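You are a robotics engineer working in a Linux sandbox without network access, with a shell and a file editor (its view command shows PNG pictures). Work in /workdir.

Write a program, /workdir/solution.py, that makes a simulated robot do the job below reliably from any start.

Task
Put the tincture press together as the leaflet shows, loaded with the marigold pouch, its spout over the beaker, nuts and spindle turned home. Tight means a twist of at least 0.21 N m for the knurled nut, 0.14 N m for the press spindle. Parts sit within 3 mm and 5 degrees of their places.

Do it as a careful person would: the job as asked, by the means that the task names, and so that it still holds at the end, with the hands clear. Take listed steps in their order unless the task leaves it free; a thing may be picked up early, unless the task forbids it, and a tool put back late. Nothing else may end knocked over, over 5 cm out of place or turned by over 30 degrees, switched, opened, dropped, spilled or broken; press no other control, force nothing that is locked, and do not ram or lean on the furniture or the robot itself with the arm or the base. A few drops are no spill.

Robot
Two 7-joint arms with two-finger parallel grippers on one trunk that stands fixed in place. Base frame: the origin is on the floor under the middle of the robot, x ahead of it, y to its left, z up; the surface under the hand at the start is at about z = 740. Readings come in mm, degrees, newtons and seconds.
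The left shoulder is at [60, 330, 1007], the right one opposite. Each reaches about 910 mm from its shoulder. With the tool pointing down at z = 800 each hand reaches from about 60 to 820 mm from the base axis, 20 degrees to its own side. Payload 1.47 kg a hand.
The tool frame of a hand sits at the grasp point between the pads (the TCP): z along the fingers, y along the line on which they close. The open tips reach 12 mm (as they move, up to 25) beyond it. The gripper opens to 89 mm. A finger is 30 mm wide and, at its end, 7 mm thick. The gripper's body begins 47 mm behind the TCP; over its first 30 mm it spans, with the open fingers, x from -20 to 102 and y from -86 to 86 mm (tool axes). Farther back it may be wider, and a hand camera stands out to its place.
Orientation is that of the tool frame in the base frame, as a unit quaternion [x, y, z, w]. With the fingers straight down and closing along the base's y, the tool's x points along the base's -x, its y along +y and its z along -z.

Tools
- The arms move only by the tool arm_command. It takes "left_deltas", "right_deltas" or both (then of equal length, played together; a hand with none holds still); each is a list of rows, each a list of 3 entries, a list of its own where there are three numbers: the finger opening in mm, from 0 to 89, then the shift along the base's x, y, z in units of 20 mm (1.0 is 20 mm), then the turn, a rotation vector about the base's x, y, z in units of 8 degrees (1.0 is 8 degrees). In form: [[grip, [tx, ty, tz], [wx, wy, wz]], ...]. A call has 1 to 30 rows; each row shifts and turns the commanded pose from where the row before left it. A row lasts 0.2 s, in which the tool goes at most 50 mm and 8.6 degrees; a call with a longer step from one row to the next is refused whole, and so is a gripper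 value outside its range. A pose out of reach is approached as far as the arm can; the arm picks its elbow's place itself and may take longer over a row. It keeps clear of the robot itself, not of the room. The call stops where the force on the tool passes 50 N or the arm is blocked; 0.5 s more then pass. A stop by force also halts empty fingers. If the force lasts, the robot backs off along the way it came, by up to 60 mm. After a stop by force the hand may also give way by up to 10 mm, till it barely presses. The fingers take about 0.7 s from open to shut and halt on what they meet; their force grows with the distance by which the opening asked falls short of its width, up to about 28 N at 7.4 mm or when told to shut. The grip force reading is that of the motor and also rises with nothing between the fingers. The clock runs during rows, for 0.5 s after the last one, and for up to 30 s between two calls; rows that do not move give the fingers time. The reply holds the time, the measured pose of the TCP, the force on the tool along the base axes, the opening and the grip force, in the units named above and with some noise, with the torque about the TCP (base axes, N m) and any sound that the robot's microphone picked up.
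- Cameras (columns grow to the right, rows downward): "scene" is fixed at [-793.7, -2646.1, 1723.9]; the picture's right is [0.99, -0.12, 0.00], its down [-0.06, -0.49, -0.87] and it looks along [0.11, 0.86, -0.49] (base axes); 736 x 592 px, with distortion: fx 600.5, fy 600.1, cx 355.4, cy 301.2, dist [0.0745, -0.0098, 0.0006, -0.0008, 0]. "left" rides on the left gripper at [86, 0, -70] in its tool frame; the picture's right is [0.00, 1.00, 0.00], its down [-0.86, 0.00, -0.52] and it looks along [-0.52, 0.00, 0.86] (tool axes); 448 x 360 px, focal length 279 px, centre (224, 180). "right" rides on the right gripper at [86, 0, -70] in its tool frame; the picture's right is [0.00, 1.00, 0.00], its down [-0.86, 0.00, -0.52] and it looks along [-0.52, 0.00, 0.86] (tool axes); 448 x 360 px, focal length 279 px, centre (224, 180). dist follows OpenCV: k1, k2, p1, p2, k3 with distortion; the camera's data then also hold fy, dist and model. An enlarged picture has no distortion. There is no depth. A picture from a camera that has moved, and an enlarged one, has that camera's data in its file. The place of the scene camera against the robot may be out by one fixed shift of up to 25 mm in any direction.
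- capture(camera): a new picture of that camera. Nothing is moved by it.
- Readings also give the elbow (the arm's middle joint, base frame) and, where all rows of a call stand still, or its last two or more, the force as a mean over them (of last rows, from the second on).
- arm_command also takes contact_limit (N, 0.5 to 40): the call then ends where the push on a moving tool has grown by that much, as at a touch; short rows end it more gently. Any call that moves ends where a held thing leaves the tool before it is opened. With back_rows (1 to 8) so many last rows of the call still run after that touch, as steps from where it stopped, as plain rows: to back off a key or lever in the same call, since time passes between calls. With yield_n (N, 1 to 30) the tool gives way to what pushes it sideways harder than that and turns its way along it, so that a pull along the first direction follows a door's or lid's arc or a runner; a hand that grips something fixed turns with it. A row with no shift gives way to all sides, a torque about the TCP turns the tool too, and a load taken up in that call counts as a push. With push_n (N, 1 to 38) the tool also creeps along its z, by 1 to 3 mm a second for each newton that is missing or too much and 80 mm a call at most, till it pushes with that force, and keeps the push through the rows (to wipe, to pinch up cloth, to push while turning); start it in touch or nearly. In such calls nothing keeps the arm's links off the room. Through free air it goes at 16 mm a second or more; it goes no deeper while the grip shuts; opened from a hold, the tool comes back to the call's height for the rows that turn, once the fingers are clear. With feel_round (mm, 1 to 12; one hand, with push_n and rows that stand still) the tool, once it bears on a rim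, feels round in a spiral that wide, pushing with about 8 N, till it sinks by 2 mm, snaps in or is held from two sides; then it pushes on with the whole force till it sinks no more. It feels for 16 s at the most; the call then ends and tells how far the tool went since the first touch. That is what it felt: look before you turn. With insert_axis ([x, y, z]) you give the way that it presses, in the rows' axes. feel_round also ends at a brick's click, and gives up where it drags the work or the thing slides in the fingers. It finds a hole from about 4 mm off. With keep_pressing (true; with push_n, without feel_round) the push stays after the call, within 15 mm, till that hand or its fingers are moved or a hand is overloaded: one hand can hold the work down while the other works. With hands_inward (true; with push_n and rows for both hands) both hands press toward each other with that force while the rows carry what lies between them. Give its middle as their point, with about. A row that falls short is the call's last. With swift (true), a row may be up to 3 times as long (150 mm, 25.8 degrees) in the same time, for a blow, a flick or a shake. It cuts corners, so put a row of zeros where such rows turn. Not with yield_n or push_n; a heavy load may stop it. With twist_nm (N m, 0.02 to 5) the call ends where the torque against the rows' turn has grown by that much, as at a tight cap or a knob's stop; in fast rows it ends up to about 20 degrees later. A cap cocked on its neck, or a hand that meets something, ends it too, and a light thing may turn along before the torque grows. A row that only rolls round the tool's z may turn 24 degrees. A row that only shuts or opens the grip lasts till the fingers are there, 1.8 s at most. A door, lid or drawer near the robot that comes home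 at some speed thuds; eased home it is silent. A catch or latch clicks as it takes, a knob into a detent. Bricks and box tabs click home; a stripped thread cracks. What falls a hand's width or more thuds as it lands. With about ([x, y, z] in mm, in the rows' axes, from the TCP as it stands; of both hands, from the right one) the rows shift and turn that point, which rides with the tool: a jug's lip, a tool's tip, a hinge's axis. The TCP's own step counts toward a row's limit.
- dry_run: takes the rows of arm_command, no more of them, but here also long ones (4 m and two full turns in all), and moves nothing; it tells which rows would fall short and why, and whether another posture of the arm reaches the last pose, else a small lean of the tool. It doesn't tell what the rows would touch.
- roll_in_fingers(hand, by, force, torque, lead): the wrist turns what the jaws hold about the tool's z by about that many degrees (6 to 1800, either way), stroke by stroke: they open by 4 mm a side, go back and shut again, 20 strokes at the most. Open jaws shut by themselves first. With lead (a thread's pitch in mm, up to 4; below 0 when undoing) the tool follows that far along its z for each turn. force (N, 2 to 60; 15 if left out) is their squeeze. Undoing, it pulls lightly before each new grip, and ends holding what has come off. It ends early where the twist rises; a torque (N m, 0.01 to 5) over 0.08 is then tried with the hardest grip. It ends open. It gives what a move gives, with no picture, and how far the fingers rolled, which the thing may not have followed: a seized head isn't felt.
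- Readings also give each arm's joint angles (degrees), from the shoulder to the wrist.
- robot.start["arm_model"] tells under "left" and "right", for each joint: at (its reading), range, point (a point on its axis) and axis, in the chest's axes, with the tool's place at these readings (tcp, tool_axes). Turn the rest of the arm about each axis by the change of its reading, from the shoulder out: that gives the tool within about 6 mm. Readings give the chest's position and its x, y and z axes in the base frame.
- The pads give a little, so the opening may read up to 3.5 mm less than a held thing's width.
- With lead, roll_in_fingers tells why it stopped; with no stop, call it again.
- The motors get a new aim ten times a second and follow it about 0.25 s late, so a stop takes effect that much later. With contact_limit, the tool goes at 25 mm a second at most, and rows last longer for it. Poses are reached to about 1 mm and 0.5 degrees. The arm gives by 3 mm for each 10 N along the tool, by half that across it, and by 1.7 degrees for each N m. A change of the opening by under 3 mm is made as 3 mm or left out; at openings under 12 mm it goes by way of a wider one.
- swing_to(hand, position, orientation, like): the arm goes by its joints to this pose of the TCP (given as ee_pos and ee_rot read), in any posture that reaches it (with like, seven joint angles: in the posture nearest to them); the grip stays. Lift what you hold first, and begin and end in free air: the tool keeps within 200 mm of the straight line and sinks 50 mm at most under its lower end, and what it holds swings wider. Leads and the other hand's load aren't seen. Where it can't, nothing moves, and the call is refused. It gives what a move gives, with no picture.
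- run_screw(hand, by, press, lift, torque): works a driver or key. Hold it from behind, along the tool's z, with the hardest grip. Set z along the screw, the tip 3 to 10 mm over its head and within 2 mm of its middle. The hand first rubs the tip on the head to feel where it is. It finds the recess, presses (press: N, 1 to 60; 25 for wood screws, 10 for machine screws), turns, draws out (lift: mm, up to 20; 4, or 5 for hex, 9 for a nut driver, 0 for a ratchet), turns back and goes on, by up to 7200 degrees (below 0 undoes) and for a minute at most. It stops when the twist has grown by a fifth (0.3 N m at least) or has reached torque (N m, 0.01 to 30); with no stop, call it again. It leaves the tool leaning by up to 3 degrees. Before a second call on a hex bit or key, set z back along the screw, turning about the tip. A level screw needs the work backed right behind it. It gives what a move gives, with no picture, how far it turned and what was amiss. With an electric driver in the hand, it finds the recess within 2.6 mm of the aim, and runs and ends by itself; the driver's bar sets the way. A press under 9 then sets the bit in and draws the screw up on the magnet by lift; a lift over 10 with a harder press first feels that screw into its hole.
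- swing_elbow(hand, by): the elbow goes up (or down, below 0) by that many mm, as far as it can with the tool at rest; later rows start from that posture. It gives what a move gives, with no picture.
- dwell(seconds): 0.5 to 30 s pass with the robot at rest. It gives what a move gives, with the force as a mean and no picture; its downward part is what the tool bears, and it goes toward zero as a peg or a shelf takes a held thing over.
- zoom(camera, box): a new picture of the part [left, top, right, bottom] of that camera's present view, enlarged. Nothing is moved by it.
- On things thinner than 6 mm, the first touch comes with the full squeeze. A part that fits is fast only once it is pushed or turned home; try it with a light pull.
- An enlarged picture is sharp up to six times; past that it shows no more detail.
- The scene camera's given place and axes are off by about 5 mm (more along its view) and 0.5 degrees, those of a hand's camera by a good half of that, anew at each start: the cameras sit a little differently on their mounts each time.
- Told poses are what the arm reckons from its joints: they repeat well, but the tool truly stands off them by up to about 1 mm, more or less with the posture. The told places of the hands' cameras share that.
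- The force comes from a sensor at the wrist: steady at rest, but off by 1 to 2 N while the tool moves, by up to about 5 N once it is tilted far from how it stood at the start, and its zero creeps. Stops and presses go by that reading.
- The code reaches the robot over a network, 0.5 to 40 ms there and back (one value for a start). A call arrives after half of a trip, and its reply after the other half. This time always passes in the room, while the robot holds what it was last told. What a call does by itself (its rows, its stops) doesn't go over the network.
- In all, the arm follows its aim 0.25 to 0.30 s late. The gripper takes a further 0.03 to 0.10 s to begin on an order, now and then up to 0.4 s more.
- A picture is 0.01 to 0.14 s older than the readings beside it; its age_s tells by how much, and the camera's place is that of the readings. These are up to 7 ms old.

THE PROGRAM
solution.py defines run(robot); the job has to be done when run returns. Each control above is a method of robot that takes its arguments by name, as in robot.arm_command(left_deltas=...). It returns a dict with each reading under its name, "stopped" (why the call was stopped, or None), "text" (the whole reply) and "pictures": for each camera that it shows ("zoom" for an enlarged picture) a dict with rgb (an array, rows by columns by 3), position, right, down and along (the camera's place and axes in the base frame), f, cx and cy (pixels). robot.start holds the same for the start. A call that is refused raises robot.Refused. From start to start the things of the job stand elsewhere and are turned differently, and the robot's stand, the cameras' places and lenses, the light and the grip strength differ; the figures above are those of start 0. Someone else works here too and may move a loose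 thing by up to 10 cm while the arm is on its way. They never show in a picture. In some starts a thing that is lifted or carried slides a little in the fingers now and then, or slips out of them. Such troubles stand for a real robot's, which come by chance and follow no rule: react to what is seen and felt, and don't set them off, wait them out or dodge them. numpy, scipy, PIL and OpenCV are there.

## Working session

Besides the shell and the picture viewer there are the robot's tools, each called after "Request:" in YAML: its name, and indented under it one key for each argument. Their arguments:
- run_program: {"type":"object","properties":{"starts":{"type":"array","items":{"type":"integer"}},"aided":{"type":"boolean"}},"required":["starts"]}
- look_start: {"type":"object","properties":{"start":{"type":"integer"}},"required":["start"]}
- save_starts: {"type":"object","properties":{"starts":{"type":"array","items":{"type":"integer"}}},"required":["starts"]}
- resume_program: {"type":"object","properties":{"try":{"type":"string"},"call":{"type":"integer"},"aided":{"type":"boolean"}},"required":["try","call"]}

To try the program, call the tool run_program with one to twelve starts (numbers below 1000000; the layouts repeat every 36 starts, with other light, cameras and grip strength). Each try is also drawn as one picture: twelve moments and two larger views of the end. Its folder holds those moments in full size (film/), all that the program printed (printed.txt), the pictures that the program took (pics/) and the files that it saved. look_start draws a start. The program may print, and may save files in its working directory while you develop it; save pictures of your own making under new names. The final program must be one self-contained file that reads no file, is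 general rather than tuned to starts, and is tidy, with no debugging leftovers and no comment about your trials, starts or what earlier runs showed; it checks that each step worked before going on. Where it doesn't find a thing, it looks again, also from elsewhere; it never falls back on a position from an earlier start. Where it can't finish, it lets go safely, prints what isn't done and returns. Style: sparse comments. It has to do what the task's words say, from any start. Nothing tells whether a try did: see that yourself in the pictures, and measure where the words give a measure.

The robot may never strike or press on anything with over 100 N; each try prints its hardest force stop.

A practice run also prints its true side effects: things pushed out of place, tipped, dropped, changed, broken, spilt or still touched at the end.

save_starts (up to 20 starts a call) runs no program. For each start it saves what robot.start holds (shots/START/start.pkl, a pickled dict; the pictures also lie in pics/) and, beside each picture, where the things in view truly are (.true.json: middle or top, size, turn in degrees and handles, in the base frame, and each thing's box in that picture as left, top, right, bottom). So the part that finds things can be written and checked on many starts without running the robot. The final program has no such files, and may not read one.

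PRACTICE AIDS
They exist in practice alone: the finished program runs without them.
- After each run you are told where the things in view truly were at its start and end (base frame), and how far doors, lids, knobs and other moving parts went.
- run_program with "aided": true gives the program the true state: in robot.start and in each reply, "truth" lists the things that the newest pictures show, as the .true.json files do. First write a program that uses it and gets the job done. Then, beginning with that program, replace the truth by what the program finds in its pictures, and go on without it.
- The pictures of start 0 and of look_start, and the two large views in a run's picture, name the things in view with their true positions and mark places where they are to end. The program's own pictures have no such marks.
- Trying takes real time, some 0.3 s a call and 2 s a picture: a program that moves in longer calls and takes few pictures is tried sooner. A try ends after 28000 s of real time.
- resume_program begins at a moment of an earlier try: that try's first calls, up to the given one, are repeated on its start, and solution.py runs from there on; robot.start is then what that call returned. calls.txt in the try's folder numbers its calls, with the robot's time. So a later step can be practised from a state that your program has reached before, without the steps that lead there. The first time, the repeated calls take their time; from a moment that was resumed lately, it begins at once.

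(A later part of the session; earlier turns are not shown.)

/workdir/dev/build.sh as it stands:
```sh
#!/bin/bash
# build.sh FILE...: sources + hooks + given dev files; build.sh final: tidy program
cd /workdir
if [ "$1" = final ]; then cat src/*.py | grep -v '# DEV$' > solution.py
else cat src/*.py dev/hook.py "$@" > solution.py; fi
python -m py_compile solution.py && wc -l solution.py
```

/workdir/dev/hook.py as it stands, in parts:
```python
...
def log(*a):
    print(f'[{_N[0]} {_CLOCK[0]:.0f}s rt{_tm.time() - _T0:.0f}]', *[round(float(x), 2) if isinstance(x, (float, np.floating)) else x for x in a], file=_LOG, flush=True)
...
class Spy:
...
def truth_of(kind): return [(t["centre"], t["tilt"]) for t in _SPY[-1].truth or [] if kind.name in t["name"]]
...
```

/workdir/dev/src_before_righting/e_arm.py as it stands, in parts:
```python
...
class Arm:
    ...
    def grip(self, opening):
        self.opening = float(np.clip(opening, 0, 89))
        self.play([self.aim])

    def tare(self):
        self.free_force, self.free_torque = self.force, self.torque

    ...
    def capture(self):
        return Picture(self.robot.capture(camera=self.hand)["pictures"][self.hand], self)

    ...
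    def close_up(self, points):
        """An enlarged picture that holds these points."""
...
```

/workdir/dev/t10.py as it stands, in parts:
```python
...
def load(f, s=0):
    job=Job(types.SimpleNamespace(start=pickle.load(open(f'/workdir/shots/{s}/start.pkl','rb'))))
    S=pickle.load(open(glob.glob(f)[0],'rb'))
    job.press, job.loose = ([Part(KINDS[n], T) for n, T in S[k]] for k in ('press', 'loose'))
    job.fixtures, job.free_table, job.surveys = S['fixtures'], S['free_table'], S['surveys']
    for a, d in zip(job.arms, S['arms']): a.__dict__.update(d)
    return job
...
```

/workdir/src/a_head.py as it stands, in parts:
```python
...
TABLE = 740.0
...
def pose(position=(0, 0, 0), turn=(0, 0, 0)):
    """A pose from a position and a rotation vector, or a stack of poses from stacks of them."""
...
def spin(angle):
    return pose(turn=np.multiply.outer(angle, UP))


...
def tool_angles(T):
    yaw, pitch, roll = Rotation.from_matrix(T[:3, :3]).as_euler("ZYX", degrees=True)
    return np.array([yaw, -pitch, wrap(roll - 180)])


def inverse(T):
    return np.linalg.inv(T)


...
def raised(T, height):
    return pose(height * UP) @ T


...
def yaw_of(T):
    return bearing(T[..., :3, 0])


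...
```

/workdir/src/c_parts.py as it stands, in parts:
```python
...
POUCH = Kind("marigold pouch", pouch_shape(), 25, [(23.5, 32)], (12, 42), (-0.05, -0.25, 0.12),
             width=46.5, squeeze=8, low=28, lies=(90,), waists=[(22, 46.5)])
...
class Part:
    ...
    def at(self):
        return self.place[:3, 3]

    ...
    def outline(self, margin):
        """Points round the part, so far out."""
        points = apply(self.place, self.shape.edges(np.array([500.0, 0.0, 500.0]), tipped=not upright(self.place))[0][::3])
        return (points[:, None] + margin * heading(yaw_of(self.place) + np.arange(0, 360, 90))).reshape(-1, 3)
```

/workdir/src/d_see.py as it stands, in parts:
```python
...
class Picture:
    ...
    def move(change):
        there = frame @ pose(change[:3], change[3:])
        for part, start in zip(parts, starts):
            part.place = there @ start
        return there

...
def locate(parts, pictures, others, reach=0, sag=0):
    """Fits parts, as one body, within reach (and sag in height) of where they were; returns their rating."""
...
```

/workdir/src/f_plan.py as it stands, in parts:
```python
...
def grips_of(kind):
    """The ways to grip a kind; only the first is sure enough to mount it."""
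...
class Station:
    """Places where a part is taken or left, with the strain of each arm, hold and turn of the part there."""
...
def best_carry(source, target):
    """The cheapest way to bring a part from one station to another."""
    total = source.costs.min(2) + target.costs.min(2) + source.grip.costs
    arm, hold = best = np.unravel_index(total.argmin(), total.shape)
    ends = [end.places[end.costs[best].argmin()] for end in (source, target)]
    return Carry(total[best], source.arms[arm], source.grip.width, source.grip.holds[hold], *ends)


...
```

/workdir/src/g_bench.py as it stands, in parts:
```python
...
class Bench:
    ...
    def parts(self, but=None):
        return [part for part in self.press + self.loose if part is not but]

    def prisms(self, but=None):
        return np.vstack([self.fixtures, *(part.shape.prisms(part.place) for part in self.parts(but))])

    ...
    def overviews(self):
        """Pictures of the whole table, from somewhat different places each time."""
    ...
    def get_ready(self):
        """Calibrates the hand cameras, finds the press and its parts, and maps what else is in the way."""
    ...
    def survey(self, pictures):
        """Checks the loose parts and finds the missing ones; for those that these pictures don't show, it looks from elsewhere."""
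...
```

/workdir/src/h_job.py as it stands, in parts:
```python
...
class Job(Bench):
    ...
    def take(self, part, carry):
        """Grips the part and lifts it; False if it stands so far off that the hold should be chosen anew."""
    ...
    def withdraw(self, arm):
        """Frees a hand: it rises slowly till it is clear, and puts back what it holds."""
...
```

```bash
cd /workdir/runs; for d in 043_start*; do echo "== $d"; grep -E "TROUBLE|TIGHT|RELAY|FAIL|STOP|SOUND|done|lies" $d/log.txt | cut -c1-170; cat $d/printed.txt | head -5; done
```

```text
== 043_start19
[631 840s rt1352] STOP stopped in row 29 (left hand): the torque grew by the amount asked; the commanded pose is now the measured one
[661 877s rt1513] STOP stopped in row 4 (left hand): the torque grew by the amount asked; the commanded pose is now the measured one
[686 911s rt1648] STOP stopped in row 2 (left hand): the torque grew by the amount asked; the commanded pose is now the measured one
[697 925s rt1712] TIGHT knurled nut 0.26 1 -33.34
[803 1152s rt2277] STOP stopped in row 15 (right hand): the torque grew by the amount asked; the commanded pose is now the measured on
[814 1170s rt2337] STOP stopped in row 2 (right hand): the torque grew by the amount asked; the commanded pose is now the measured one
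[845 1208s rt2507] STOP stopped in row 8 (right hand): the torque grew by the amount asked; the commanded pose is now the measured one
[861 1227s rt2601] TIGHT knurled nut 0.27 1 -36.35
[951 1434s rt3101] STOP stopped in row 25 (left hand): the torque grew by the amount asked; the commanded pose is now the measured one
[964 1451s rt3151] TIGHT press spindle 0.19 0 -181.91
[1009 1510s rt3209] done 361 MB 34.46 s cpu
== 043_start20
[167 164s rt175] TROUBLE Lost('the juice pan is not where it was') [array([ 340.6,  409.7, 1129.7]), array([408.2, 202.7, 770.8])] [([472.0, 115.0, 750.0], 0)]
[255 227s rt234] lies [(0.95, 0)]
[639 814s rt1304] STOP stopped in row 10 (right hand): the torque grew by the amount asked; the commanded pose is now the measured on
[646 822s rt1342] STOP stopped in row 3 (right hand): the torque grew by the amount asked; the commanded pose is now the measured one
[696 879s rt1592] TIGHT knurled nut 0.27 1 -30.5
[797 1099s rt2145] STOP stopped in row 23 (right hand): the torque grew by the amount asked; the commanded pose is now the measured on
[806 1113s rt2210] STOP stopped in row 13 (right hand): the torque grew by the amount asked; the commanded pose is now the measured on
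[824 1134s rt2316] STOP stopped in row 2 (right hand): the torque grew by the amount asked; the commanded pose is now the measured one
[841 1154s rt2407] TIGHT knurled nut 0.26 1 -29.51
[923 1334s rt2857] STOP stopped in row 21 (right hand): the torque grew by the amount asked; the commanded pose is now the measured on
[937 1355s rt2914] STOP stopped in row 2 (right hand): the torque grew by the amount asked; the commanded pose is now the measured one
[943 1362s rt2939] TIGHT press spindle 0.19 0 -14.23
[984 1415s rt2998] done 360 MB 34.98 s cpu
== 043_start21
[554 764s rt1230] STOP stopped in row 28 (left hand): the torque grew by the amount asked; the commanded pose is now the measured one
[593 808s rt1462] TIGHT knurled nut 0.28 0 -20.31
[700 1047s rt2086] STOP stopped in row 24 (left hand): the torque grew by the amount asked; the commanded pose is now the measured one
[764 1125s rt2432] STOP stopped in row 8 (left hand): the torque grew by the amount asked; the commanded pose is now the measured one
[771 1133s rt2469] TIGHT knurled nut 0.27 1 -41.05
[860 1330s rt2941] STOP stopped in row 29 (left hand): the torque grew by the amount asked; the commanded pose is now the measured one
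[875 1348s rt3004] TIGHT press spindle 0.18 0 -15.42
[920 1410s rt3072] done 351 MB 31.62 s cpu
== 043_start23
[622 805s rt1298] STOP stopped in row 22 (left hand): the torque grew by the amount asked; the commanded pose is now the measured one
[633 817s rt1355] STOP stopped in row 2 (left hand): the torque grew by the amount asked; the commanded pose is now the measured one
[639 825s rt1386] STOP stopped in row 5 (left hand): the torque grew by the amount asked; the commanded pose is now the measured one
[648 835s rt1441] STOP stopped in row 3 (left hand): the torque grew by the amount asked; the commanded pose is now the measured one
[696 893s rt1706] STOP stopped in row 17 (left hand): the torque grew by the amount asked; the commanded pose is now the measured one
[718 920s rt1819] STOP stopped in row 1 (left hand): the torque grew by the amount asked; the commanded pose is now the measured one
[725 933s rt1856] STOP stopped in row 8 (left hand): the torque grew by the amount asked; the commanded pose is now the measured one
[732 943s rt1898] TIGHT knurled nut 0.27 2 -93.77
[859 1201s rt2576] STOP stopped in row 13 (right hand): the torque grew by the amount asked; the commanded pose is now the measured on
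[868 1211s rt2630] STOP stopped in row 2 (right hand): the torque grew by the amount asked; the commanded pose is now the measured one
[879 1226s rt2708] STOP stopped in row 8 (right hand): the torque grew by the amount asked; the commanded pose is now the measured one
[887 1235s rt2756] TIGHT knurled nut 0.29 2 -18.77
[1000 1443s rt3227] STOP stopped in row 12 (left hand): the torque grew by the amount asked; the commanded pose is now the measured one
[1022 1468s rt3323] TIGHT press spindle 0.19 0 -19.71
[1067 1529s rt3382] done 466 MB 32.26 s cpu
== 043_start24
[299 342s rt372] TROUBLE Lost('the marigold pouch is not where it was') [array([493.2, 361.5, 793.2]), array([ 339.6, -409.7, 1129.8])] [([527.0, 297.0, 761.0], 0)]
[376 394s rt425] lies [(0.78, 0), (0.33, 90)]
[578 668s rt768] STOP stopped in row 10 (left hand): the held thing left the tool; the commanded pose is now the measured one
[578 668s rt768] TROUBLE Lost('the knurled nut slipped from the fingers') [array([ 301.9, -198.8,  812.8]), array([ 339.7, -409.9, 1130. ])] [([574.0, 17.0, 748.0], 0), (
[653 712s rt816] lies [(0.76, 0), (0.34, 90), (0.5, 180)]
[741 924s rt1387] STOP stopped in row 28 (left hand): the torque grew by the amount asked; the commanded pose is now the measured one
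[747 936s rt1440] STOP stopped in row 17 (left hand): the torque grew by the amount asked; the commanded pose is now the measured one
[768 960s rt1565] TIGHT knurled nut 0.28 0 -23.63
[785 980s rt1581] lies [(0.84, 0), (0.37, 90), (0.52, 180)]
[875 1197s rt2155] STOP stopped in row 21 (right hand): the torque grew by the amount asked; the commanded pose is now the measured on
[883 1213s rt2227] STOP stopped in row 28 (right hand): the torque grew by the amount asked; the commanded pose is now the measured on
[889 1220s rt2258] TIGHT knurled nut 0.27 1 -27.94
[973 1403s rt2738] STOP stopped in row 22 (left hand): the torque grew by the amount asked; the commanded pose is now the measured one
[985 1421s rt2784] STOP stopped in row 2 (left hand): the torque grew by the amount asked; the commanded pose is now the measured one
[993 1430s rt2818] TIGHT press spindle 0.18 0 -15.42
[1042 1499s rt2901] done 356 MB 42.98 s cpu
== 043_start25
[558 790s rt1330] STOP stopped in row 23 (left hand): the torque grew by the amount asked; the commanded pose is now the measured one
[565 800s rt1382] STOP stopped in row 9 (left hand): the torque grew by the amount asked; the commanded pose is now the measured one
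[577 815s rt1453] TIGHT knurled nut 0.27 0 -30.99
[705 1082s rt2147] STOP stopped in row 2 (right hand): the torque grew by the amount asked; the commanded pose is now the measured one
[711 1089s rt2180] STOP stopped in row 2 (right hand): the torque grew by the amount asked; the commanded pose is now the measured one
[717 1096s rt2212] STOP stopped in row 2 (right hand): the torque grew by the amount asked; the commanded pose is now the measured one
[724 1104s rt2249] STOP stopped in row 3 (right hand): the torque grew by the amount asked; the commanded pose is now the measured one
[732 1117s rt2305] STOP stopped in row 16 (right hand): the torque grew by the amount asked; the commanded pose is now the measured on
[766 1161s rt2499] STOP stopped in row 2 (right hand): the torque grew by the amount asked; the commanded pose is now the measured one
[800 1204s rt2685] STOP stopped in row 8 (right hand): the torque grew by the amount asked; the commanded pose is now the measured one
[813 1221s rt2762] TIGHT knurled nut 0.26 2 -110.38
[926 1433s rt3216] STOP stopped in row 15 (left hand): the torque grew by the amount asked; the commanded pose is now the measured one
[946 1457s rt3295] TIGHT press spindle 0.18 0 -14.55
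[989 1515s rt3345] done 350 MB 29.58 s cpu
== 043_start26
[543 768s rt1218] STOP stopped in row 11 (right hand): the torque grew by the amount asked; the commanded pose is now the measured on
[550 777s rt1258] STOP stopped in row 2 (right hand): the torque grew by the amount asked; the commanded pose is now the measured one
[561 792s rt1331] STOP stopped in row 11 (right hand): the torque grew by the amount asked; the commanded pose is now the measured on
[568 800s rt1371] STOP stopped in row 2 (right hand): the torque grew by the amount asked; the commanded pose is now the measured one
[591 827s rt1509] TIGHT knurled nut 0.26 2 -30.3
[694 1056s rt2085] STOP stopped in row 24 (right hand): the torque grew by the amount asked; the commanded pose is now the measured on
[701 1066s rt2135] STOP stopped in row 12 (right hand): the torque grew by the amount asked; the commanded pose is now the measured on
[759 1138s rt2477] STOP stopped in row 15 (right hand): the torque grew by the amount asked; the commanded pose is now the measured on
[778 1167s rt2576] STOP stopped in row 2 (right hand): the torque grew by the amount asked; the commanded pose is now the measured one
[810 1204s rt2738] TIGHT knurled nut 0.26 2 -85.46
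[892 1385s rt3169] STOP stopped in row 21 (right hand): the torque grew by the amount asked; the commanded pose is now the measured on
[906 1406s rt3217] STOP stopped in row 2 (right hand): the torque grew by the amount asked; the commanded pose is now the measured one
[913 1415s rt3244] TIGHT press spindle 0.18 0 -14.8
[956 1473s rt3316] done 350 MB 30.88 s cpu
== 043_start27
[273 310s rt344] TROUBLE Lost('the marigold pouch is not where it was') [array([756.3, 322.5, 794. ]), array([ 339.9, -410.2, 1129.8])] [([708.0, 362.0, 761.0], 0)]
[350 359s rt394] lies [(0.77, 0), (0.26, 90)]
[631 830s rt1326] STOP stopped in row 10 (left hand): the torque grew by the amount asked; the commanded pose is now the measured one
[667 876s rt1503] STOP stopped in row 2 (left hand): the torque grew by the amount asked; the commanded pose is now the measured one
[686 898s rt1602] STOP stopped in row 5 (left hand): the torque grew by the amount asked; the commanded pose is now the measured one
[695 908s rt1650] TIGHT knurled nut 0.27 1 -38.48
[798 1141s rt2247] STOP stopped in row 26 (right hand): the torque grew by the amount asked; the commanded pose is now the measured on
[806 1152s rt2306] STOP stopped in row 10 (right hand): the torque grew by the amount asked; the commanded pose is now the measured on
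[837 1190s rt2488] TIGHT knurled nut 0.28 0 -27.83
[922 1384s rt2974] STOP stopped in row 28 (right hand): the torque grew by the amount asked; the commanded pose is now the measured on
[936 1400s rt3029] TIGHT press spindle 0.18 0 -14.17
[977 1451s rt3085] done 352 MB 34.99 s cpu
== 043_start28
[325 376s rt418] STOP stopped in row 6 (right hand): the held thing left the tool; the commanded pose is now the measured one
[325 376s rt418] TROUBLE Lost('the pressing plate slipped from the fingers') [array([ 339.6,  410.6, 1129.8]), array([282.3,  84.3, 799. ])] [([283.0, 84.0, 752.0], 0)]
[462 462s rt509] lies [(0.9, 0), (0.48, 131), (0.51, 180)]
[709 878s rt1347] STOP stopped in row 24 (left hand): the torque grew by the amount asked; the commanded pose is now the measured one
[715 886s rt1385] STOP stopped in row 6 (left hand): the torque grew by the amount asked; the commanded pose is now the measured one
[734 908s rt1486] STOP stopped in row 5 (left hand): the torque grew by the amount asked; the commanded pose is now the measured one
[765 943s rt1653] TIGHT knurled nut 0.27 1 -34.17
[872 1173s rt2226] STOP stopped in row 17 (right hand): the torque grew by the amount asked; the commanded pose is now the measured on
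[893 1201s rt2324] STOP stopped in row 2 (right hand): the torque grew by the amount asked; the commanded pose is now the measured one
[903 1218s rt2397] STOP stopped in row 24 (right hand): the torque grew by the amount asked; the commanded pose is now the measured on
[910 1226s rt2432] TIGHT knurled nut 0.29 1 -38.53
[997 1412s rt2893] STOP stopped in row 24 (left hand): the torque grew by the amount asked; the commanded pose is now the measured one
[1006 1426s rt2929] STOP stopped in row 2 (left hand): the torque grew by the amount asked; the commanded pose is now the measured one
[1014 1435s rt2961] TIGHT press spindle 0.18 0 -15.37
[1058 1500s rt3021] done 357 MB 43.41 s cpu
```

```bash
cd /workdir/runs; for d in 043_start*; do echo "== $d"; awk '/PLAN marigold/{p=1} /PLAN pressing/{p=0} p' $d/log.txt | grep -E "PLAN|seat|entry|LEFT|load" | cut -c1-230 | tail -5;  grep "LEFT press basket" $d/log.txt | cut -c1-200; done
```

```text
== 043_start19
[357 384s rt475] load marigold pouch 0.65 0.66 0.41 [-0.46 -0.02 -0.07 -0.04 -0.1   0.  ] ERR [-0.6  0.2  0.6] yaw 161.0 tilt 0/0.1 true [520. 465. 785.]
[361 389s rt480] load marigold pouch 0.61 0.61 0.43 [-0.02 -0.02 -0.05 -0.01 -0.18  0.  ] ERR [-0.8  0.3  0.1] yaw 151.0 tilt 0/0.5 true [528.  58. 971.]
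[365 395s rt488] load marigold pouch 0.62 0.63 0.6 [-0.02 -0.   -0.06 -0.01 -0.1   0.  ] ERR [-1.  -0.3  0.4] yaw 151.0 tilt 0/0.1 true [561.  20. 889.]
[367 398s rt491]   entry (0, 0) [ 0.2  -0.46  0.02 -0.09  0.06  0.17] ERR [-0.7  0.4  0.2] yaw 151.0 tilt 0/0.1 true [560.  19. 869.]
[374 408s rt507] LEFT marigold pouch 0.76 [ 0.93  2.48  0.    0.    0.   -0.  ] ERR [-0.  -0.2  0.1] yaw 147.0 tilt 0/0.0 true [562.  21. 814.]
[339 364s rt458] LEFT press basket 0.7 [ 0.98 -0.21  0.    0.    0.   -0.  ] ERR [ 0.3 -0.4  0.2] yaw 123.0 tilt 0/0.0 true [559.  20. 802.]
== 043_start20
[378 391s rt425] load marigold pouch 0.72 0.73 0.72 [ 0.16  0.12 -0.01  0.04 -0.01 -0.  ] ERR [-0.3  0.5 -0.1] yaw -52.0 tilt 0/0.2 true [499. 284. 785.]
[382 397s rt431] load marigold pouch 0.64 0.64 0.42 [-0.07  0.04 -0.04  0.01  0.02 -0.  ] ERR [0.1 0.9 0.1] yaw 179.0 tilt 0/0.2 true [526. -43. 971.]
[386 403s rt439] load marigold pouch 0.65 0.65 0.49 [-0.04 -0.58 -0.03 -0.02 -0.07 -0.  ] ERR [-0.3  0.3  0.5] yaw 179.0 tilt 0/0.1 true [559. -81. 889.]
[388 406s rt442]   entry (0, 0) [ 0.55  0.2   0.99  0.06 -0.03  0.3 ] ERR [0.  0.5 0.1] yaw 179.0 tilt 0/0.1 true [559. -81. 870.]
[395 417s rt461] LEFT marigold pouch 0.81 [-0.66  1.56  0.    0.    0.    0.  ] ERR [0.3 0.3 0.1] yaw 179.0 tilt 0/0.0 true [559. -79. 814.]
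[360 370s rt407] LEFT press basket 0.71 [ 0.97  0.07  0.    0.    0.   -0.  ] ERR [ 0.5 -0.2  0.1] yaw -33.0 tilt 0/0.0 true [558. -80. 802.]
== 043_start21
[287 328s rt360] load marigold pouch 0.74 0.73 0.73 [ 0.39  0.03  0.01 -0.03 -0.17  0.  ] ERR [-0.3 -0.3  0.2] yaw 101.0 tilt 0/0.2 true [636. 361. 785.]
[291 333s rt367] load marigold pouch 0.61 0.62 0.39 [-0.29 -0.03  0.   -0.01 -0.1   0.  ] ERR [ 0.2 -1.   0.7] yaw 11.0 tilt 0/0.1 true [527. 108. 970.]
[295 339s rt374] load marigold pouch 0.64 0.65 0.63 [-0.16  0.06 -0.01  0.05 -0.14  0.  ] ERR [-0.3 -0.4  0.8] yaw 11.0 tilt 0/0.2 true [560.  69. 887.]
[297 342s rt377]   entry (0, 0) [ 0.21  0.13  0.17 -0.31  0.14 -0.03] ERR [-0.3 -0.6  0.9] yaw 11.0 tilt 1/0.3 true [560.  69. 868.]
[304 353s rt394] LEFT marigold pouch 0.81 [ 0.47 -1.15  0.    0.    0.    0.  ] ERR [-0.1 -0.6 -0.2] yaw 10.0 tilt 0/0.0 true [559.  68. 814.]
[266 298s rt337] LEFT press basket 0.65 [ 1.14 -0.41  0.    0.    0.   -0.  ] ERR [-0.6 -1.   0.1] yaw -179.0 tilt 0/0.0 true [560.  69. 802.]
== 043_start23
[335 342s rt370] load marigold pouch 0.64 0.66 0.5 [ 0.19 -0.05  0.05  0.01 -0.    0.  ] ERR [-0.4  0.7 -0.2] yaw 42.0 tilt 0/0.3 true [739. 462. 785.]
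[339 346s rt376] load marigold pouch 0.65 0.65 0.52 [-0.47 -0.35 -0.04  0.02 -0.03 -0.  ] ERR [-0.5  1.   0.1] yaw -58.0 tilt 0/0.2 true [678.  59. 971.]
[343 353s rt383] load marigold pouch 0.66 0.66 0.66 [-0.16  0.08  0.01  0.    0.01  0.  ] ERR [-0.4  0.9 -0.1] yaw -58.0 tilt 0/0.3 true [711.  21. 889.]
[346 357s rt387]   entry (0, 0) [ 0.65 -0.01 -0.63  0.04  0.28 -0.25] ERR [-0.5  0.6  0.4] yaw -58.0 tilt 0/0.3 true [711.  20. 868.]
[353 368s rt406] LEFT marigold pouch 0.81 [-0.47  2.34  0.    0.    0.    0.  ] ERR [0.6 0.  0. ] yaw -60.0 tilt 0/0.0 true [711.  23. 814.]
[317 321s rt353] LEFT press basket 0.81 [ 0.77  0.45  0.    0.    0.   -0.  ] ERR [0.  0.3 0.3] yaw 74.0 tilt 0/0.0 true [710.  21. 802.]
== 043_start24
[382 403s rt433] load marigold pouch 0.69 0.68 0.68 [ 0.15 -0.13  0.09 -0.08 -0.08 -0.  ] ERR [-0.4 -1.  -0.4] yaw -97.0 tilt 0/0.2 true [528. 297. 785.]
[386 408s rt440] load marigold pouch 0.61 0.61 0.48 [-0.08 -0.08 -0.05 -0.02 -0.01  0.  ] ERR [-1.1 -0.5 -0.1] yaw 163.0 tilt 0/0.1 true [427.  57. 972.]
[390 415s rt447] load marigold pouch 0.63 0.64 0.64 [-0.05 -0.06 -0.09 -0.04 -0.04  0.  ] ERR [-0.   0.  -0.3] yaw 163.0 tilt 0/0.1 true [458.  18. 889.]
[392 418s rt450]   entry (0, 0) [-0.24 -0.19 -0.19  0.07  0.05  0.06] ERR [-1.   0.5 -0. ] yaw 163.0 tilt 0/0.1 true [459.  18. 869.]
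[399 429s rt469] LEFT marigold pouch 0.79 [-0.03  3.65  0.    0.    0.   -0.  ] ERR [ 0.1 -0.2  0.2] yaw 161.0 tilt 0/0.0 true [461.  21. 814.]
[280 319s rt354] LEFT press basket 0.74 [ 1.07 -0.68  0.    0.    0.   -0.  ] ERR [ 0.5 -0.5  0. ] yaw -74.0 tilt 0/0.0 true [458.  19. 802.]
== 043_start25
[272 314s rt338] load marigold pouch 0.65 0.65 0.66 [ 0.05  0.38 -0.   -0.   -0.06  0.  ] ERR [1.4 1.2 1.1] yaw 83.0 tilt 0/0.2 true [637. 318. 785.]
[276 318s rt344] load marigold pouch 0.65 0.65 0.58 [ 0.01 -0.08  0.05  0.    0.02  0.  ] ERR [0.5 0.7 0.4] yaw 113.0 tilt 0/0.1 true [676.  57. 971.]
[280 324s rt351] load marigold pouch 0.63 0.65 0.65 [ 0.08 -0.53  0.06  0.01 -0.07 -0.  ] ERR [-0.1 -0.1  1. ] yaw 113.0 tilt 0/0.2 true [709.  19. 889.]
[282 327s rt354]   entry (0, 0) [-0.25  0.29  0.41 -0.11 -0.13  0.13] ERR [0.  0.  1.3] yaw 113.0 tilt 0/0.2 true [709.  20. 869.]
[289 339s rt373] LEFT marigold pouch 0.82 [-1.19  3.18  0.    0.    0.    0.  ] ERR [0.6 0.6 0.9] yaw 111.0 tilt 0/0.0 true [710.  22. 814.]
[254 293s rt322] LEFT press basket 0.72 [-0.04 -0.74  0.    0.    0.   -0.  ] ERR [1.  1.2 1. ] yaw -67.0 tilt 0/0.0 true [708.  19. 802.]
== 043_start26
[272 308s rt339] load marigold pouch 0.68 0.68 0.69 [ 0.05  0.01  0.1  -0.01 -0.01  0.  ] ERR [-0.6  0.  -0.3] yaw -75.0 tilt 0/0.2 true [398. 275. 785.]
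[276 312s rt344] load marigold pouch 0.66 0.67 0.64 [ 0.08 -0.04  0.04 -0.01 -0.06 -0.  ] ERR [-0.3  0.2  0.2] yaw -15.0 tilt 0/0.3 true [526. -44. 970.]
[280 318s rt350] load marigold pouch 0.7 0.7 0.66 [ 0.05 -0.    0.01 -0.01 -0.07 -0.  ] ERR [ 0.1 -0.1 -0.2] yaw -15.0 tilt 0/0.4 true [558. -82. 889.]
[282 321s rt353]   entry (0, 0) [-0.36  0.42 -0.46 -0.27 -0.25  0.1 ] ERR [ 0.  -0.  -0.5] yaw -15.0 tilt 0/0.4 true [558. -81. 869.]
[289 333s rt374] LEFT marigold pouch 0.78 [0.12 3.46 0.   0.   0.   0.  ] ERR [-0.3  0.6 -0. ] yaw -12.0 tilt 0/0.0 true [561. -80. 814.]
[254 289s rt323] LEFT press basket 0.7 [ 0.59 -0.45  0.    0.    0.   -0.  ] ERR [0.3 0.  0.9] yaw 98.0 tilt 0/0.0 true [558. -82. 802.]
== 043_start27
[356 368s rt402] load marigold pouch 0.72 0.72 0.72 [ 0.3   0.02 -0.06 -0.   -0.13 -0.  ] ERR [-0.3  0.1 -0.6] yaw 144.0 tilt 0/0.3 true [708. 362. 786.]
[360 373s rt409] load marigold pouch 0.66 0.66 0.51 [-0.06  0.03 -0.04  0.02 -0.01 -0.  ] ERR [ 0.3  0.9 -0.6] yaw 54.0 tilt 0/0.3 true [574.  10. 972.]
[364 380s rt416] load marigold pouch 0.67 0.67 0.53 [-0.03 -0.2   0.   -0.07 -0.09 -0.  ] ERR [-0.8 -0.3 -0.1] yaw 54.0 tilt 0/0.2 true [607. -28. 888.]
[366 382s rt419]   entry (0, 0) [ 0.21  0.16  0.07  0.24 -0.09  0.1 ] ERR [-0.3  0.7 -0.2] yaw 54.0 tilt 0/0.3 true [607. -29. 868.]
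[373 394s rt438] LEFT marigold pouch 0.79 [-1.08  1.96  0.    0.    0.    0.  ] ERR [-0.8  0.8 -1.3] yaw 53.0 tilt 0/0.0 true [608. -27. 814.]
[256 289s rt328] LEFT press basket 0.72 [-0.37  0.29  0.    0.    0.   -0.  ] ERR [-0.6  0.4 -1.1] yaw -49.0 tilt 0/0.0 true [607. -29. 802.]
== 043_start28
[289 330s rt366] load marigold pouch 0.64 0.65 0.65 [ 0.06  0.1  -0.08  0.11 -0.11  0.  ] ERR [-0.3  0.5 -0.6] yaw 73.0 tilt 0/0.4 true [468. 382. 785.]
[293 334s rt372] load marigold pouch 0.62 0.61 0.59 [-0.31  0.01 -0.09  0.06 -0.09 -0.  ] ERR [ 0.   0.7 -0.3] yaw -7.0 tilt 0/0.2 true [442.  65. 971.]
[297 340s rt379] load marigold pouch 0.61 0.61 0.45 [ 0.13 -0.04 -0.01  0.09  0.05  0.  ] ERR [ 0.6  0.4 -0.8] yaw -7.0 tilt 0/0.3 true [459.  18. 890.]
[299 343s rt382]   entry (0, 0) [ 0.17  0.56 -0.39  0.28 -0.2  -0.03] ERR [ 0.7  0.2 -0.1] yaw -7.0 tilt 0/0.3 true [459.  18. 869.]
[306 354s rt400] LEFT marigold pouch 0.78 [ 0.17  1.77  0.    0.    0.   -0.  ] ERR [-0.2 -0.4  0.3] yaw -8.0 tilt 0/0.0 true [461.  19. 814.]
[267 302s rt343] LEFT press basket 0.71 [ 0.6   0.04  0.    0.    0.   -0.  ] ERR [ 0.  -0.5  0.6] yaw -42.0 tilt 0/0.0 true [459.  19. 802.]
```

```bash
cd /workdir/runs; ls | sed 's/_.*//' | uniq -c | tail -12; for d in 03[5-9]_start* 041_start* 043_start*; do grep -E "PLAN marigold|LEFT marigold" $d/log.txt | tail -2 | awk -v d=$d 'NR==1{printf "%s %s %s | ", d, $9, $0 ~ /PLAN/ ? $11" "$12" "$13" "$14" "$15" "$16" "$17" "$18 : ""} NR==2{print}' | sed 's/\[[0-9]* [0-9]*s rt[0-9]*\]//; s/LEFT marigold pouch//' | cut -c1-200; done; cat ../dev/e7.py | head -40
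```

```text
      1 032
      1 033
      3 034
      3 035
      8 036
      6 037
      2 038
      6 039
      9 040
      8 041
      8 042
      9 043
035_start75 left [-20. 15. 0.] [-59.89 15. 0. ] [772. |  PLAN marigold pouch direct 10.92 left 46.5 [-20.  15.   0.] [-59.89  15.     0.  ] [772. 327. 740.] [657.98 -29.78 836.13]
035_start77 left [ 0. -0. 0.] [-49.99 -0. 0. ] |  PLAN marigold pouch direct 6.12 left 46.5 [-10.  -0.   0.] [-49.99  -0.     0.  ] [629. 308. 740.] [608.3   69.64 837.58]
035_start78 left [-50. 5. 0.] [-49.97 5. 0. ] [588.4 | 
036_start116 left [110. 10. 0.] [-50.16 10. 0. ] [463.68 |   0.81 [-0.99 -1.34  0.    0.    0.   -0.  ] ERR [-0.4  1.4 -0.2] yaw 116.0 tilt 0/0.0 true [656. 118. 814.]
036_start118 left [-10. 20. 0.] [-60.58 20. 0. ] [823.45 |   0.75 [ 0.12 -3.95  0.    0.    0.    0.  ] ERR [-0.9 -0.   0. ] yaw -42.0 tilt 0/0.0 true [705.  18. 814.]
036_start119 left [-80. 15. 0.] [-50.03 15. 0. ] [675.94 |   0.79 [-0.83 -1.96  0.    0.    0.    0.  ] ERR [ 1.1 -0.4 -0.5] yaw -127.0 tilt 0/0.0 true [654. -82. 814.]
036_start126 left [20. 10. 0.] [-49.98 10. 0. ] [740.08 |   0.77 [ 1.89 -0.6   0.    0.    0.   -0.  ] ERR [ 0.1  0.2 -0.6] yaw -43.0 tilt 0/0.0 true [658.  16. 814.]
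036_start130 left [30. 10. 0.] [-50.47 10. 0. ] [732.21 |   0.8 [ 1.44 -0.03  0.    0.    0.   -0.  ] ERR [-0.9 -1.3 -0.7] yaw -42.0 tilt 0/0.0 true [660. 119. 814.]
041_start153 left [-40. 10. 0.] [-49.5 10. 0. ] [647.17 |   0.77 [-0.87 -2.05  0.    0.    0.   -0.  ] ERR [0.8 2.3 2.1] yaw -153.0 tilt 0/0.0 true [658.  68. 814.]
041_start156 left [-10. 5. 0.] [-50.29 5. 0. ] [600.37 |   0.76 [1.24 2.55 0.   0.   0.   0.  ] ERR [-1.  -0.6 -0.3] yaw -148.0 tilt 0/0.0 true [511.  70. 814.]
041_start157 left [-40. 5. 0.] [-50.51 5. 0. ] [540.95 |   0.77 [ 1.06  1.79  0.    0.    0.   -0.  ] ERR [-0.7 -1.6  0.6] yaw -128.0 tilt 0/0.0 true [611.  19. 814.]
041_start158 left [-60. 10. 0.] [-49.89 10. 0. ] [682.25 |   0.75 [ 1.6   0.52  0.    0.    0.   -0.  ] ERR [0.  0.5 0.1] yaw 84.0 tilt 0/0.0 true [611. -33. 814.]
041_start159 left [-10. 5. 0.] [-50.08 5. 0. ] [598.82 |   0.76 [ 1.48 -0.23  0.    0.    0.   -0.  ] ERR [ 0.5 -0.5  1.2] yaw -175.0 tilt 0/0.0 true [510.  67. 814.]
041_start160 left [-50. 10. 0.] [-49.74 10. 0. ] [682.38 |   0.78 [ 2.36 -0.13  0.    0.    0.    0.  ] ERR [1.3 1.4 0.2] yaw 44.0 tilt 0/0.0 true [659.  68. 814.]
041_start161 left [-40. 10. 0.] [-50.17 10. 0. ] [729.09 |   0.81 [-1.26 -0.22  0.    0.    0.   -0.  ] ERR [ 0.8  1.8 -0.2] yaw -131.0 tilt 0/0.0 true [607.  20. 814.]
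041_start191 left [-80. 15. 0.] [-50.12 15. 0. ] [674.62 |   0.78 [-0.75 -2.22  0.    0.    0.   -0.  ] ERR [ 0.4 -0.4 -0.6] yaw -130.0 tilt 0/0.0 true [654. -81. 814.]
043_start19 left [-40. 5. 0.] [-50.08 5. 0. ] [519.18 |   0.76 [ 0.93  2.48  0.    0.    0.   -0.  ] ERR [-0.  -0.2  0.1] yaw 147.0 tilt 0/0.0 true [562.  21. 814.]
043_start20 left [80. 10. 0.] [-49.72 10. 0. ] [498.91 |   0.81 [-0.66  1.56  0.    0.    0.    0.  ] ERR [0.3 0.3 0.1] yaw 179.0 tilt 0/0.0 true [559. -79. 814.]
043_start21 left [40. 5. 0.] [-50.08 5. 0. ] [635.33 |   0.81 [ 0.47 -1.15  0.    0.    0.    0.  ] ERR [-0.1 -0.6 -0.2] yaw 10.0 tilt 0/0.0 true [559.  68. 814.]
043_start23 left [50. 15. 0.] [-49.75 15. 0. ] [738.5 |   0.81 [-0.47  2.34  0.    0.    0.    0.  ] ERR [0.6 0.  0. ] yaw -60.0 tilt 0/0.0 true [711.  23. 814.]
043_start24 left [50. 5. 0.] [-49.92 5. 0. ] [527.18 |   0.79 [-0.03  3.65  0.    0.    0.   -0.  ] ERR [ 0.1 -0.2  0.2] yaw 161.0 tilt 0/0.0 true [461.  21. 814.]
043_start25 left [-80. 15. 0.] [-50.02 15. 0. ] [639.7 |   0.82 [-1.19  3.18  0.    0.    0.    0.  ] ERR [0.6 0.6 0.9] yaw 111.0 tilt 0/0.0 true [710.  22. 814.]
043_start26 left [-110. 10. -0.] [-50.05 10. 0. ] [397.01 |   0.78 [0.12 3.46 0.   0.   0.   0.  ] ERR [-0.3  0.6 -0. ] yaw -12.0 tilt 0/0.0 true [561. -80. 814.]
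043_start27 left [40. 10. 0.] [-50.09 10. 0. ] [706.09 |   0.79 [-1.08  1.96  0.    0.    0.    0.  ] ERR [-0.8  0.8 -1.3] yaw 53.0 tilt 0/0.0 true [608. -27. 814.]
043_start28 left [ 10. -10. 0.] [-70.05 -10. 0. ] |   0.78 [ 0.17  1.77  0.    0.    0.   -0.  ] ERR [-0.2 -0.4  0.3] yaw -8.0 tilt 0/0.0 true [461.  19. 814.]
import traceback
def run(robot):
    job = Job(Spy(robot))
    step = LEAFLET[1]
    try:
        job.get_ready()
        def insert(arm, seat, depth):
            first = arm.grasp
            for tap in [(0, 0), (1, 0), (-1, 0), (0, 1), (0, -1), (1, 1), (-1, -1), (2, 0), (0, 2), (-2, 0), (0, -2), (0, 0)]:
                arm.settle(pose((*tap, depth + 5)) @ seat @ inverse(arm.grasp), apply(arm.grasp, (0, 0, 0)))
                arm.tare()
                log("ENTRY", tap, vec(inverse(raised(seat, depth + 5)) @ arm.load.place), off(arm.load))
                ok = job.lower(arm, raised(seat, depth - 45), 45)
                log("RESULT", tap, ok, vec(inverse(first) @ arm.grasp))
                if arm.probe(seat[2, 3] + depth + 15 - arm.load.at[2], 12): log('JAM UP'); break
                job.check_load(arm)
                if length(turn_between(first, arm.grasp)) > 6: log('SWUNG'); break
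            Job.insert(job, arm, seat, depth)
        job.insert = insert
        job.persist(job.fit, step)
    except Exception:
        log('FAIL', traceback.format_exc())
LIMIT = 1200
```

```bash
cd /workdir/runs; ls -d 035*; grep -l -i pouch ../dev/e*.py; for d in 035_start*; do grep -iE "drift|rel|LEFT" $d/log.txt | cut -c1-200 | head -20; done
```

```text
035_start75
035_start77
035_start78
../dev/e4.py
../dev/e9.py
[103 70s rt63] calibrated left 0.89 [-1.49  2.    5.59 -0.27  0.26  0.13] [657.98 -29.78 740.13] 0.11
[103 70s rt76] PLAN marigold pouch direct 11.44 left 46.5 [ 0. 15.  0.] [-59.89  15.     0.  ] [797.38 357.32 740.  ] [657.98 -29.78 836.13]
[118 96s rt94] PLAN marigold pouch direct 11.38 left 46.5 [ 0. 15.  0.] [-59.89  15.     0.  ] [797. 352. 740.] [657.98 -29.78 836.13]
[136 113s rt108] PLAN marigold pouch direct 11.33 left 46.5 [ 0. 15.  0.] [-59.89  15.     0.  ] [796. 350. 740.] [657.98 -29.78 836.13]
[153 133s rt124] PLAN marigold pouch direct 11.26 left 46.5 [ 0. 15.  0.] [-59.89  15.     0.  ] [795. 344. 740.] [657.98 -29.78 836.13]
[171 154s rt140] PLAN marigold pouch direct 11.16 left 46.5 [ 0. 15.  0.] [-59.89  15.     0.  ] [792. 348. 740.] [657.98 -29.78 836.13]
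[189 175s rt155] PLAN marigold pouch direct 11.12 left 46.5 [ 0. 15.  0.] [-59.89  15.     0.  ] [791. 348. 740.] [657.98 -29.78 836.13]
[207 195s rt170] PLAN marigold pouch direct 11.0 left 46.5 [ 0. 15.  0.] [-59.89  15.     0.  ] [789. 343. 740.] [657.98 -29.78 836.13]
[224 214s rt185] PLAN marigold pouch direct 10.87 left 46.5 [ 0. 15.  0.] [-59.89  15.     0.  ] [785. 339. 740.] [657.98 -29.78 836.13]
[244 238s rt203] PLAN marigold pouch direct 10.87 left 46.5 [ 0. 15.  0.] [-59.89  15.     0.  ] [785. 338. 740.] [657.98 -29.78 836.13]
[261 258s rt218] PLAN marigold pouch direct 10.75 left 46.5 [ 0. 15.  0.] [-59.89  15.     0.  ] [780. 333. 740.] [657.98 -29.78 836.13]
[279 280s rt234] PLAN marigold pouch direct 10.77 left 46.5 [ 0. 15.  0.] [-59.89  15.     0.  ] [779. 331. 740.] [657.98 -29.78 836.13]
[297 300s rt250] PLAN marigold pouch direct 10.8 left 46.5 [ 0. 15.  0.] [-59.89  15.     0.  ] [778. 330. 740.] [657.98 -29.78 836.13]
[315 321s rt265] PLAN marigold pouch direct 10.85 left 46.5 [ 0. 15.  0.] [-59.89  15.     0.  ] [776. 329. 740.] [657.98 -29.78 836.13]
[332 343s rt281] PLAN marigold pouch direct 10.93 left 46.5 [-10.  15.   0.] [-59.89  15.     0.  ] [773. 328. 740.] [657.98 -29.78 836.13]
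[352 365s rt299] PLAN marigold pouch direct 10.93 left 46.5 [-10.  15.   0.] [-59.89  15.     0.  ] [773. 328. 740.] [657.98 -29.78 836.13]
[369 385s rt313] PLAN marigold pouch direct 10.93 left 46.5 [-20.  15.   0.] [-59.89  15.     0.  ] [772. 328. 740.] [657.98 -29.78 836.13]
[388 412s rt333] PLAN marigold pouch direct 10.92 left 46.5 [-20.  15.   0.] [-59.89  15.     0.  ] [772. 327. 740.] [657.98 -29.78 836.13]
[404 428s rt346] PLAN marigold pouch direct 10.92 left 46.5 [-20.  15.   0.] [-59.89  15.     0.  ] [772. 327. 740.] [657.98 -29.78 836.13]
[103 69s rt61] calibrated left 0.88 [-0.46  1.7  -2.53 -0.21  0.34  0.41] [608.3   69.64 741.58] 0.01
[103 69s rt77] PLAN marigold pouch direct 6.0 left 46.5 [ 0. -0.  0.] [-49.99  -0.     0.  ] [633.09 308.82 740.  ] [608.3   69.64 837.58]
[120 98s rt97] PLAN marigold pouch direct 6.13 left 46.5 [ 0. -0.  0.] [-49.99  -0.     0.  ] [630. 309. 740.] [608.3   69.64 837.58]
[138 116s rt112] PLAN marigold pouch direct 6.12 left 46.5 [-10.  -0.   0.] [-49.99  -0.     0.  ] [629. 308. 740.] [608.3   69.64 837.58]
[147 126s rt120] STOP stopped in row 9 (left hand): the held thing left the tool; the commanded pose is now the measured one
[103 68s rt60] calibrated left 0.86 [-0.88  0.66 -2.48 -0.21 -0.21  0.1 ] [557.04 -29.81 739.95] 0.03
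[103 68s rt73] PLAN marigold pouch direct 6.28 left 46.5 [-50.   5.   0.] [-49.97   5.     0.  ] [588.4  192.69 740.  ] [557.04 -29.81 835.95]
```

```bash
cd /workdir; cat dev/e4.py; grep -v -E "PLAN|hover|low |load|grip|spotted|calibrated" runs/035_start75/log.txt | cut -c1-220 | head -50; awk '/PLAN marigold/{p=1} /PLAN pressing/{p=0} p' runs/043_start26/log.txt | cut -c1-200 | tail -12; sed -n 283,290p runs/043_start26/calls.txt | cut -c1-260
```

```text
import traceback
def run(robot):
    job = Job(Spy(robot))
    try:
        job.get_ready()
        step = Step(POUCH, BASE, (0, 0, 96), 28, 22)
        def true():
            arm.capture(); return np.array(truth_of(POUCH)[0][0])
        plans = [[55.5], [41.5, 44.5, 47.5, 55.5], [89], [47.5, 55.5], [44, 89], [49, 55.5]]
        for k in range(18):
            part, carry, direct = job.plan(step)
            arm = carry.arm
            if not job.take(part, carry): continue
            place = arm.source
            arm.move([raised(place, 22) @ inverse(arm.grasp)])
            before = true(); tool = arm.tool
            arm.load = None
            gs = []
            for g in plans[k % 6]:
                arm.grip(g); gs.append(arm.gap)
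            arm.move([raised(arm.aim, 40)])
            after = true()
            part.place = pose((*after[:2], TABLE)); job.loose.append(part)
            log('DROP', plans[k % 6], gs, (after - before) @ tool[:3, :3])
    except Exception:
        log('FAIL', traceback.format_exc())
[100 70s rt61] MISS [0.65 0.38 1.44] [-0.3  -0.11 -0.03]
[103 70s rt76] SURVEY missing [] odd {}
[118 96s rt94] DROP [55.5] [55.6] [-5.74  5.01 21.24]
[136 113s rt108] DROP [41.5, 44.5, 47.5, 55.5] [46.8, 46.8, 47.2, 55.2] [-5.33  1.01 20.31]
[153 133s rt124] DROP [89] [88.4] [-6.66  4.97 21.  ]
[171 154s rt140] DROP [47.5, 55.5] [48.0, 56.0] [-8.37 -4.02 19.49]
[189 175s rt155] DROP [44, 89] [46.4, 88.8] [-6.68 -0.04 20.98]
[207 195s rt170] DROP [49, 55.5] [48.4, 55.6] [-6.64  4.91 21.02]
[224 214s rt185] DROP [55.5] [55.2] [-9.57  4.01 20.21]
[244 238s rt203] DROP [41.5, 44.5, 47.5, 55.5] [46.4, 46.4, 47.2, 55.2] [-5.76 -0.08 21.23]
[261 258s rt218] DROP [89] [88.4] [-9.56  4.03 20.21]
[279 280s rt234] DROP [47.5, 55.5] [47.6, 55.6] [-6.89  1.1  21.96]
[297 300s rt250] DROP [44, 89] [46.4, 88.4] [-6.68  1.06 20.98]
[315 321s rt265] DROP [49, 55.5] [48.4, 55.6] [-8.87  0.1  21.43]
[332 343s rt281] DROP [55.5] [55.2] [-7.86  0.05 21.71]
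[352 365s rt298] DROP [41.5, 44.5, 47.5, 55.5] [46.4, 46.4, 47.2, 55.2] [-5.65  0.02 21.26]
[356 373s rt303] MISS [-0.69 -0.91 -1.57] [-0.06  0.24  0.04]
[369 385s rt313] DROP [89] [88.8] [-7.02 -0.81 21.93]
[377 400s rt322] MISS [ 0.42 -0.19  1.73] [ 0.29 -0.11  0.05]
[388 412s rt333] DROP [47.5, 55.5] [47.6, 55.6] [-6.23  1.39 21.1 ]
[404 428s rt346] DROP [44, 89] [46.4, 88.8] [-6.81  0.45 21.99]
[409 431s rt348] MISS [ 0.65 -0.05 -1.57] [0.29 0.02 0.18]
[420 443s rt358] DROP [49, 55.5] [49.6, 55.6] [-6.28 -0.82 22.13]
[259 292s rt326] frame 0.59 [-0.26  0.84  0.    0.    0.    0.05]
[262 294s rt328] seat 0.78 [ 0.25 -0.41 -0.95  0.    0.    0.  ] [557.92 -81.58 835.96] 0.0 ERR [-0.1  0.4 -0. ] yaw 98.0 tilt 0/0.0 true [558. -82. 802.]
[266 300s rt332] hover marigold pouch 0.58 [ 0.59 -0.25  0.  ] ERR [-0.4 -0.2  0. ] yaw -75.0 tilt 0/0.0 true [398. 275. 740.]
[269 305s rt335] low 0.69 [0.36 0.5  0.  ] ERR [-0.1  0.3  0. ] yaw -75.0 tilt 0/0.0 true [398. 275. 740.]
[270 306s rt336] grip 47.4 18.0 [0.39 0.8  0.53] grasp [-0.38  0.    0.07] y -0.03
[272 308s rt339] load marigold pouch 0.68 0.68 0.69 [ 0.05  0.01  0.1  -0.01 -0.01  0.  ] ERR [-0.6  0.  -0.3] yaw -75.0 tilt 0/0.2 true [398. 275. 785.]
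[275 312s rt343] frame 0.6 [ 0.54 -0.57  0.    0.    0.   -0.01]
[276 312s rt344] load marigold pouch 0.66 0.67 0.64 [ 0.08 -0.04  0.04 -0.01 -0.06 -0.  ] ERR [-0.3  0.2  0.2] yaw -15.0 tilt 0/0.3 true [526. -44. 970.]
[280 318s rt350] load marigold pouch 0.7 0.7 0.66 [ 0.05 -0.    0.01 -0.01 -0.07 -0.  ] ERR [ 0.1 -0.1 -0.2] yaw -15.0 tilt 0/0.4 true [558. -82. 889.]
[282 321s rt353]   entry (0, 0) [-0.36  0.42 -0.46 -0.27 -0.25  0.1 ] ERR [ 0.  -0.  -0.5] yaw -15.0 tilt 0/0.4 true [558. -81. 869.]
[283 326s rt360]   down 0.14 True [-0.03 -0.07  1.14] [0.39 0.65]
[289 333s rt374] LEFT marigold pouch 0.78 [0.12 3.46 0.   0.   0.   0.  ] ERR [-0.3  0.6 -0. ] yaw -12.0 tilt 0/0.0 true [561. -80. 814.]
283 326.3 s arm_command
284 327.6 s arm_command
285 328.9 s arm_command
286 330.3 s arm_command
287 331.3 s arm_command
288 332.9 s arm_command
289 332.9 s zoom
290 333.1 s dry_run
```

```bash
cd /workdir; cat > dev/e10.py <<'E'
import traceback
LIMIT = 1300
def run(robot):
    job = Job(Spy(robot))
    try:
        job.get_ready()
        def true():
            arm.capture(); return np.array(truth_of(POUCH)[0][0]), truth_of(POUCH)[0][1]
        def steps(seq):
            for g in seq: arm.grip(g); gs.append((arm.gap, round(arm.force[2] - arm.free_force[2], 1)))
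        def ratchet(d):
            for g in np.arange(46.5, 52, d):
                steps([g]); steps([g - 3.1])
                if arm.gap < g - 2.4 and arm.effort < 5: break
            steps([55.5])
        plans = dict(A=lambda: steps([41.5, 44.5, 47.5, 55.5]), B=lambda: steps([44.5, 47.6, 50.7, 53.8]), C=lambda: ratchet(0.4), D=lambda: ratchet(1.0), E=lambda: steps([45.8, 48.9, 52, 55.5]))
        part = next(p for p in job.loose if p.kind is POUCH); home = part.at.copy()
        rng = np.random.default_rng(int(home[0]))
        for k in range(25):
            try:
                part = next(p for p in job.loose if p.kind is POUCH)
                st = Station(job.arms[:1], POUCH, grips_of(POUCH)[0], [part.place], job.prisms(but=part)); st.costs = st.costs + rng.uniform(0, 4, st.costs.shape); carry = best_carry(st, st)
                arm = carry.arm
                if not job.take(part, carry): continue
                place = pose(home - arm.source[:3, 3]) @ arm.source
                arm.move([raised(place, 22) @ inverse(arm.grasp)])
                before, _ = true(); tool = arm.tool; seen = arm.load.at.copy(); arm.tare()
                arm.load = None; gs = []; g0 = arm.gap; name = 'ABCDE'[k % 5]
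                plans[name]()
                arm.move([raised(arm.aim, 50)])
                after, tilt = true()
                part.place = pose((*after[:2], TABLE)); job.loose.append(part)
                locate([part], [arm.close_up(part.outline(8))], job.parts(but=part), 3)
                R = spin(yaw_of(tool))[:3, :3]
                log('DROP', name, ((after - before) @ R)[:2], ((part.at - seen) @ R)[:2], 'tilt', tilt, round(tool_angles(tool)[1]), g0, [(float(a), float(b)) for a, b in gs])
            except Trouble as e:
                log('TROUBLE', repr(e))
                for a in job.arms: job.withdraw(a)
                job.survey(job.overviews())
    except Exception:
        log('FAIL', traceback.format_exc())
E
dev/build.sh dev/e10.py
```

```text
1956 solution.py
```

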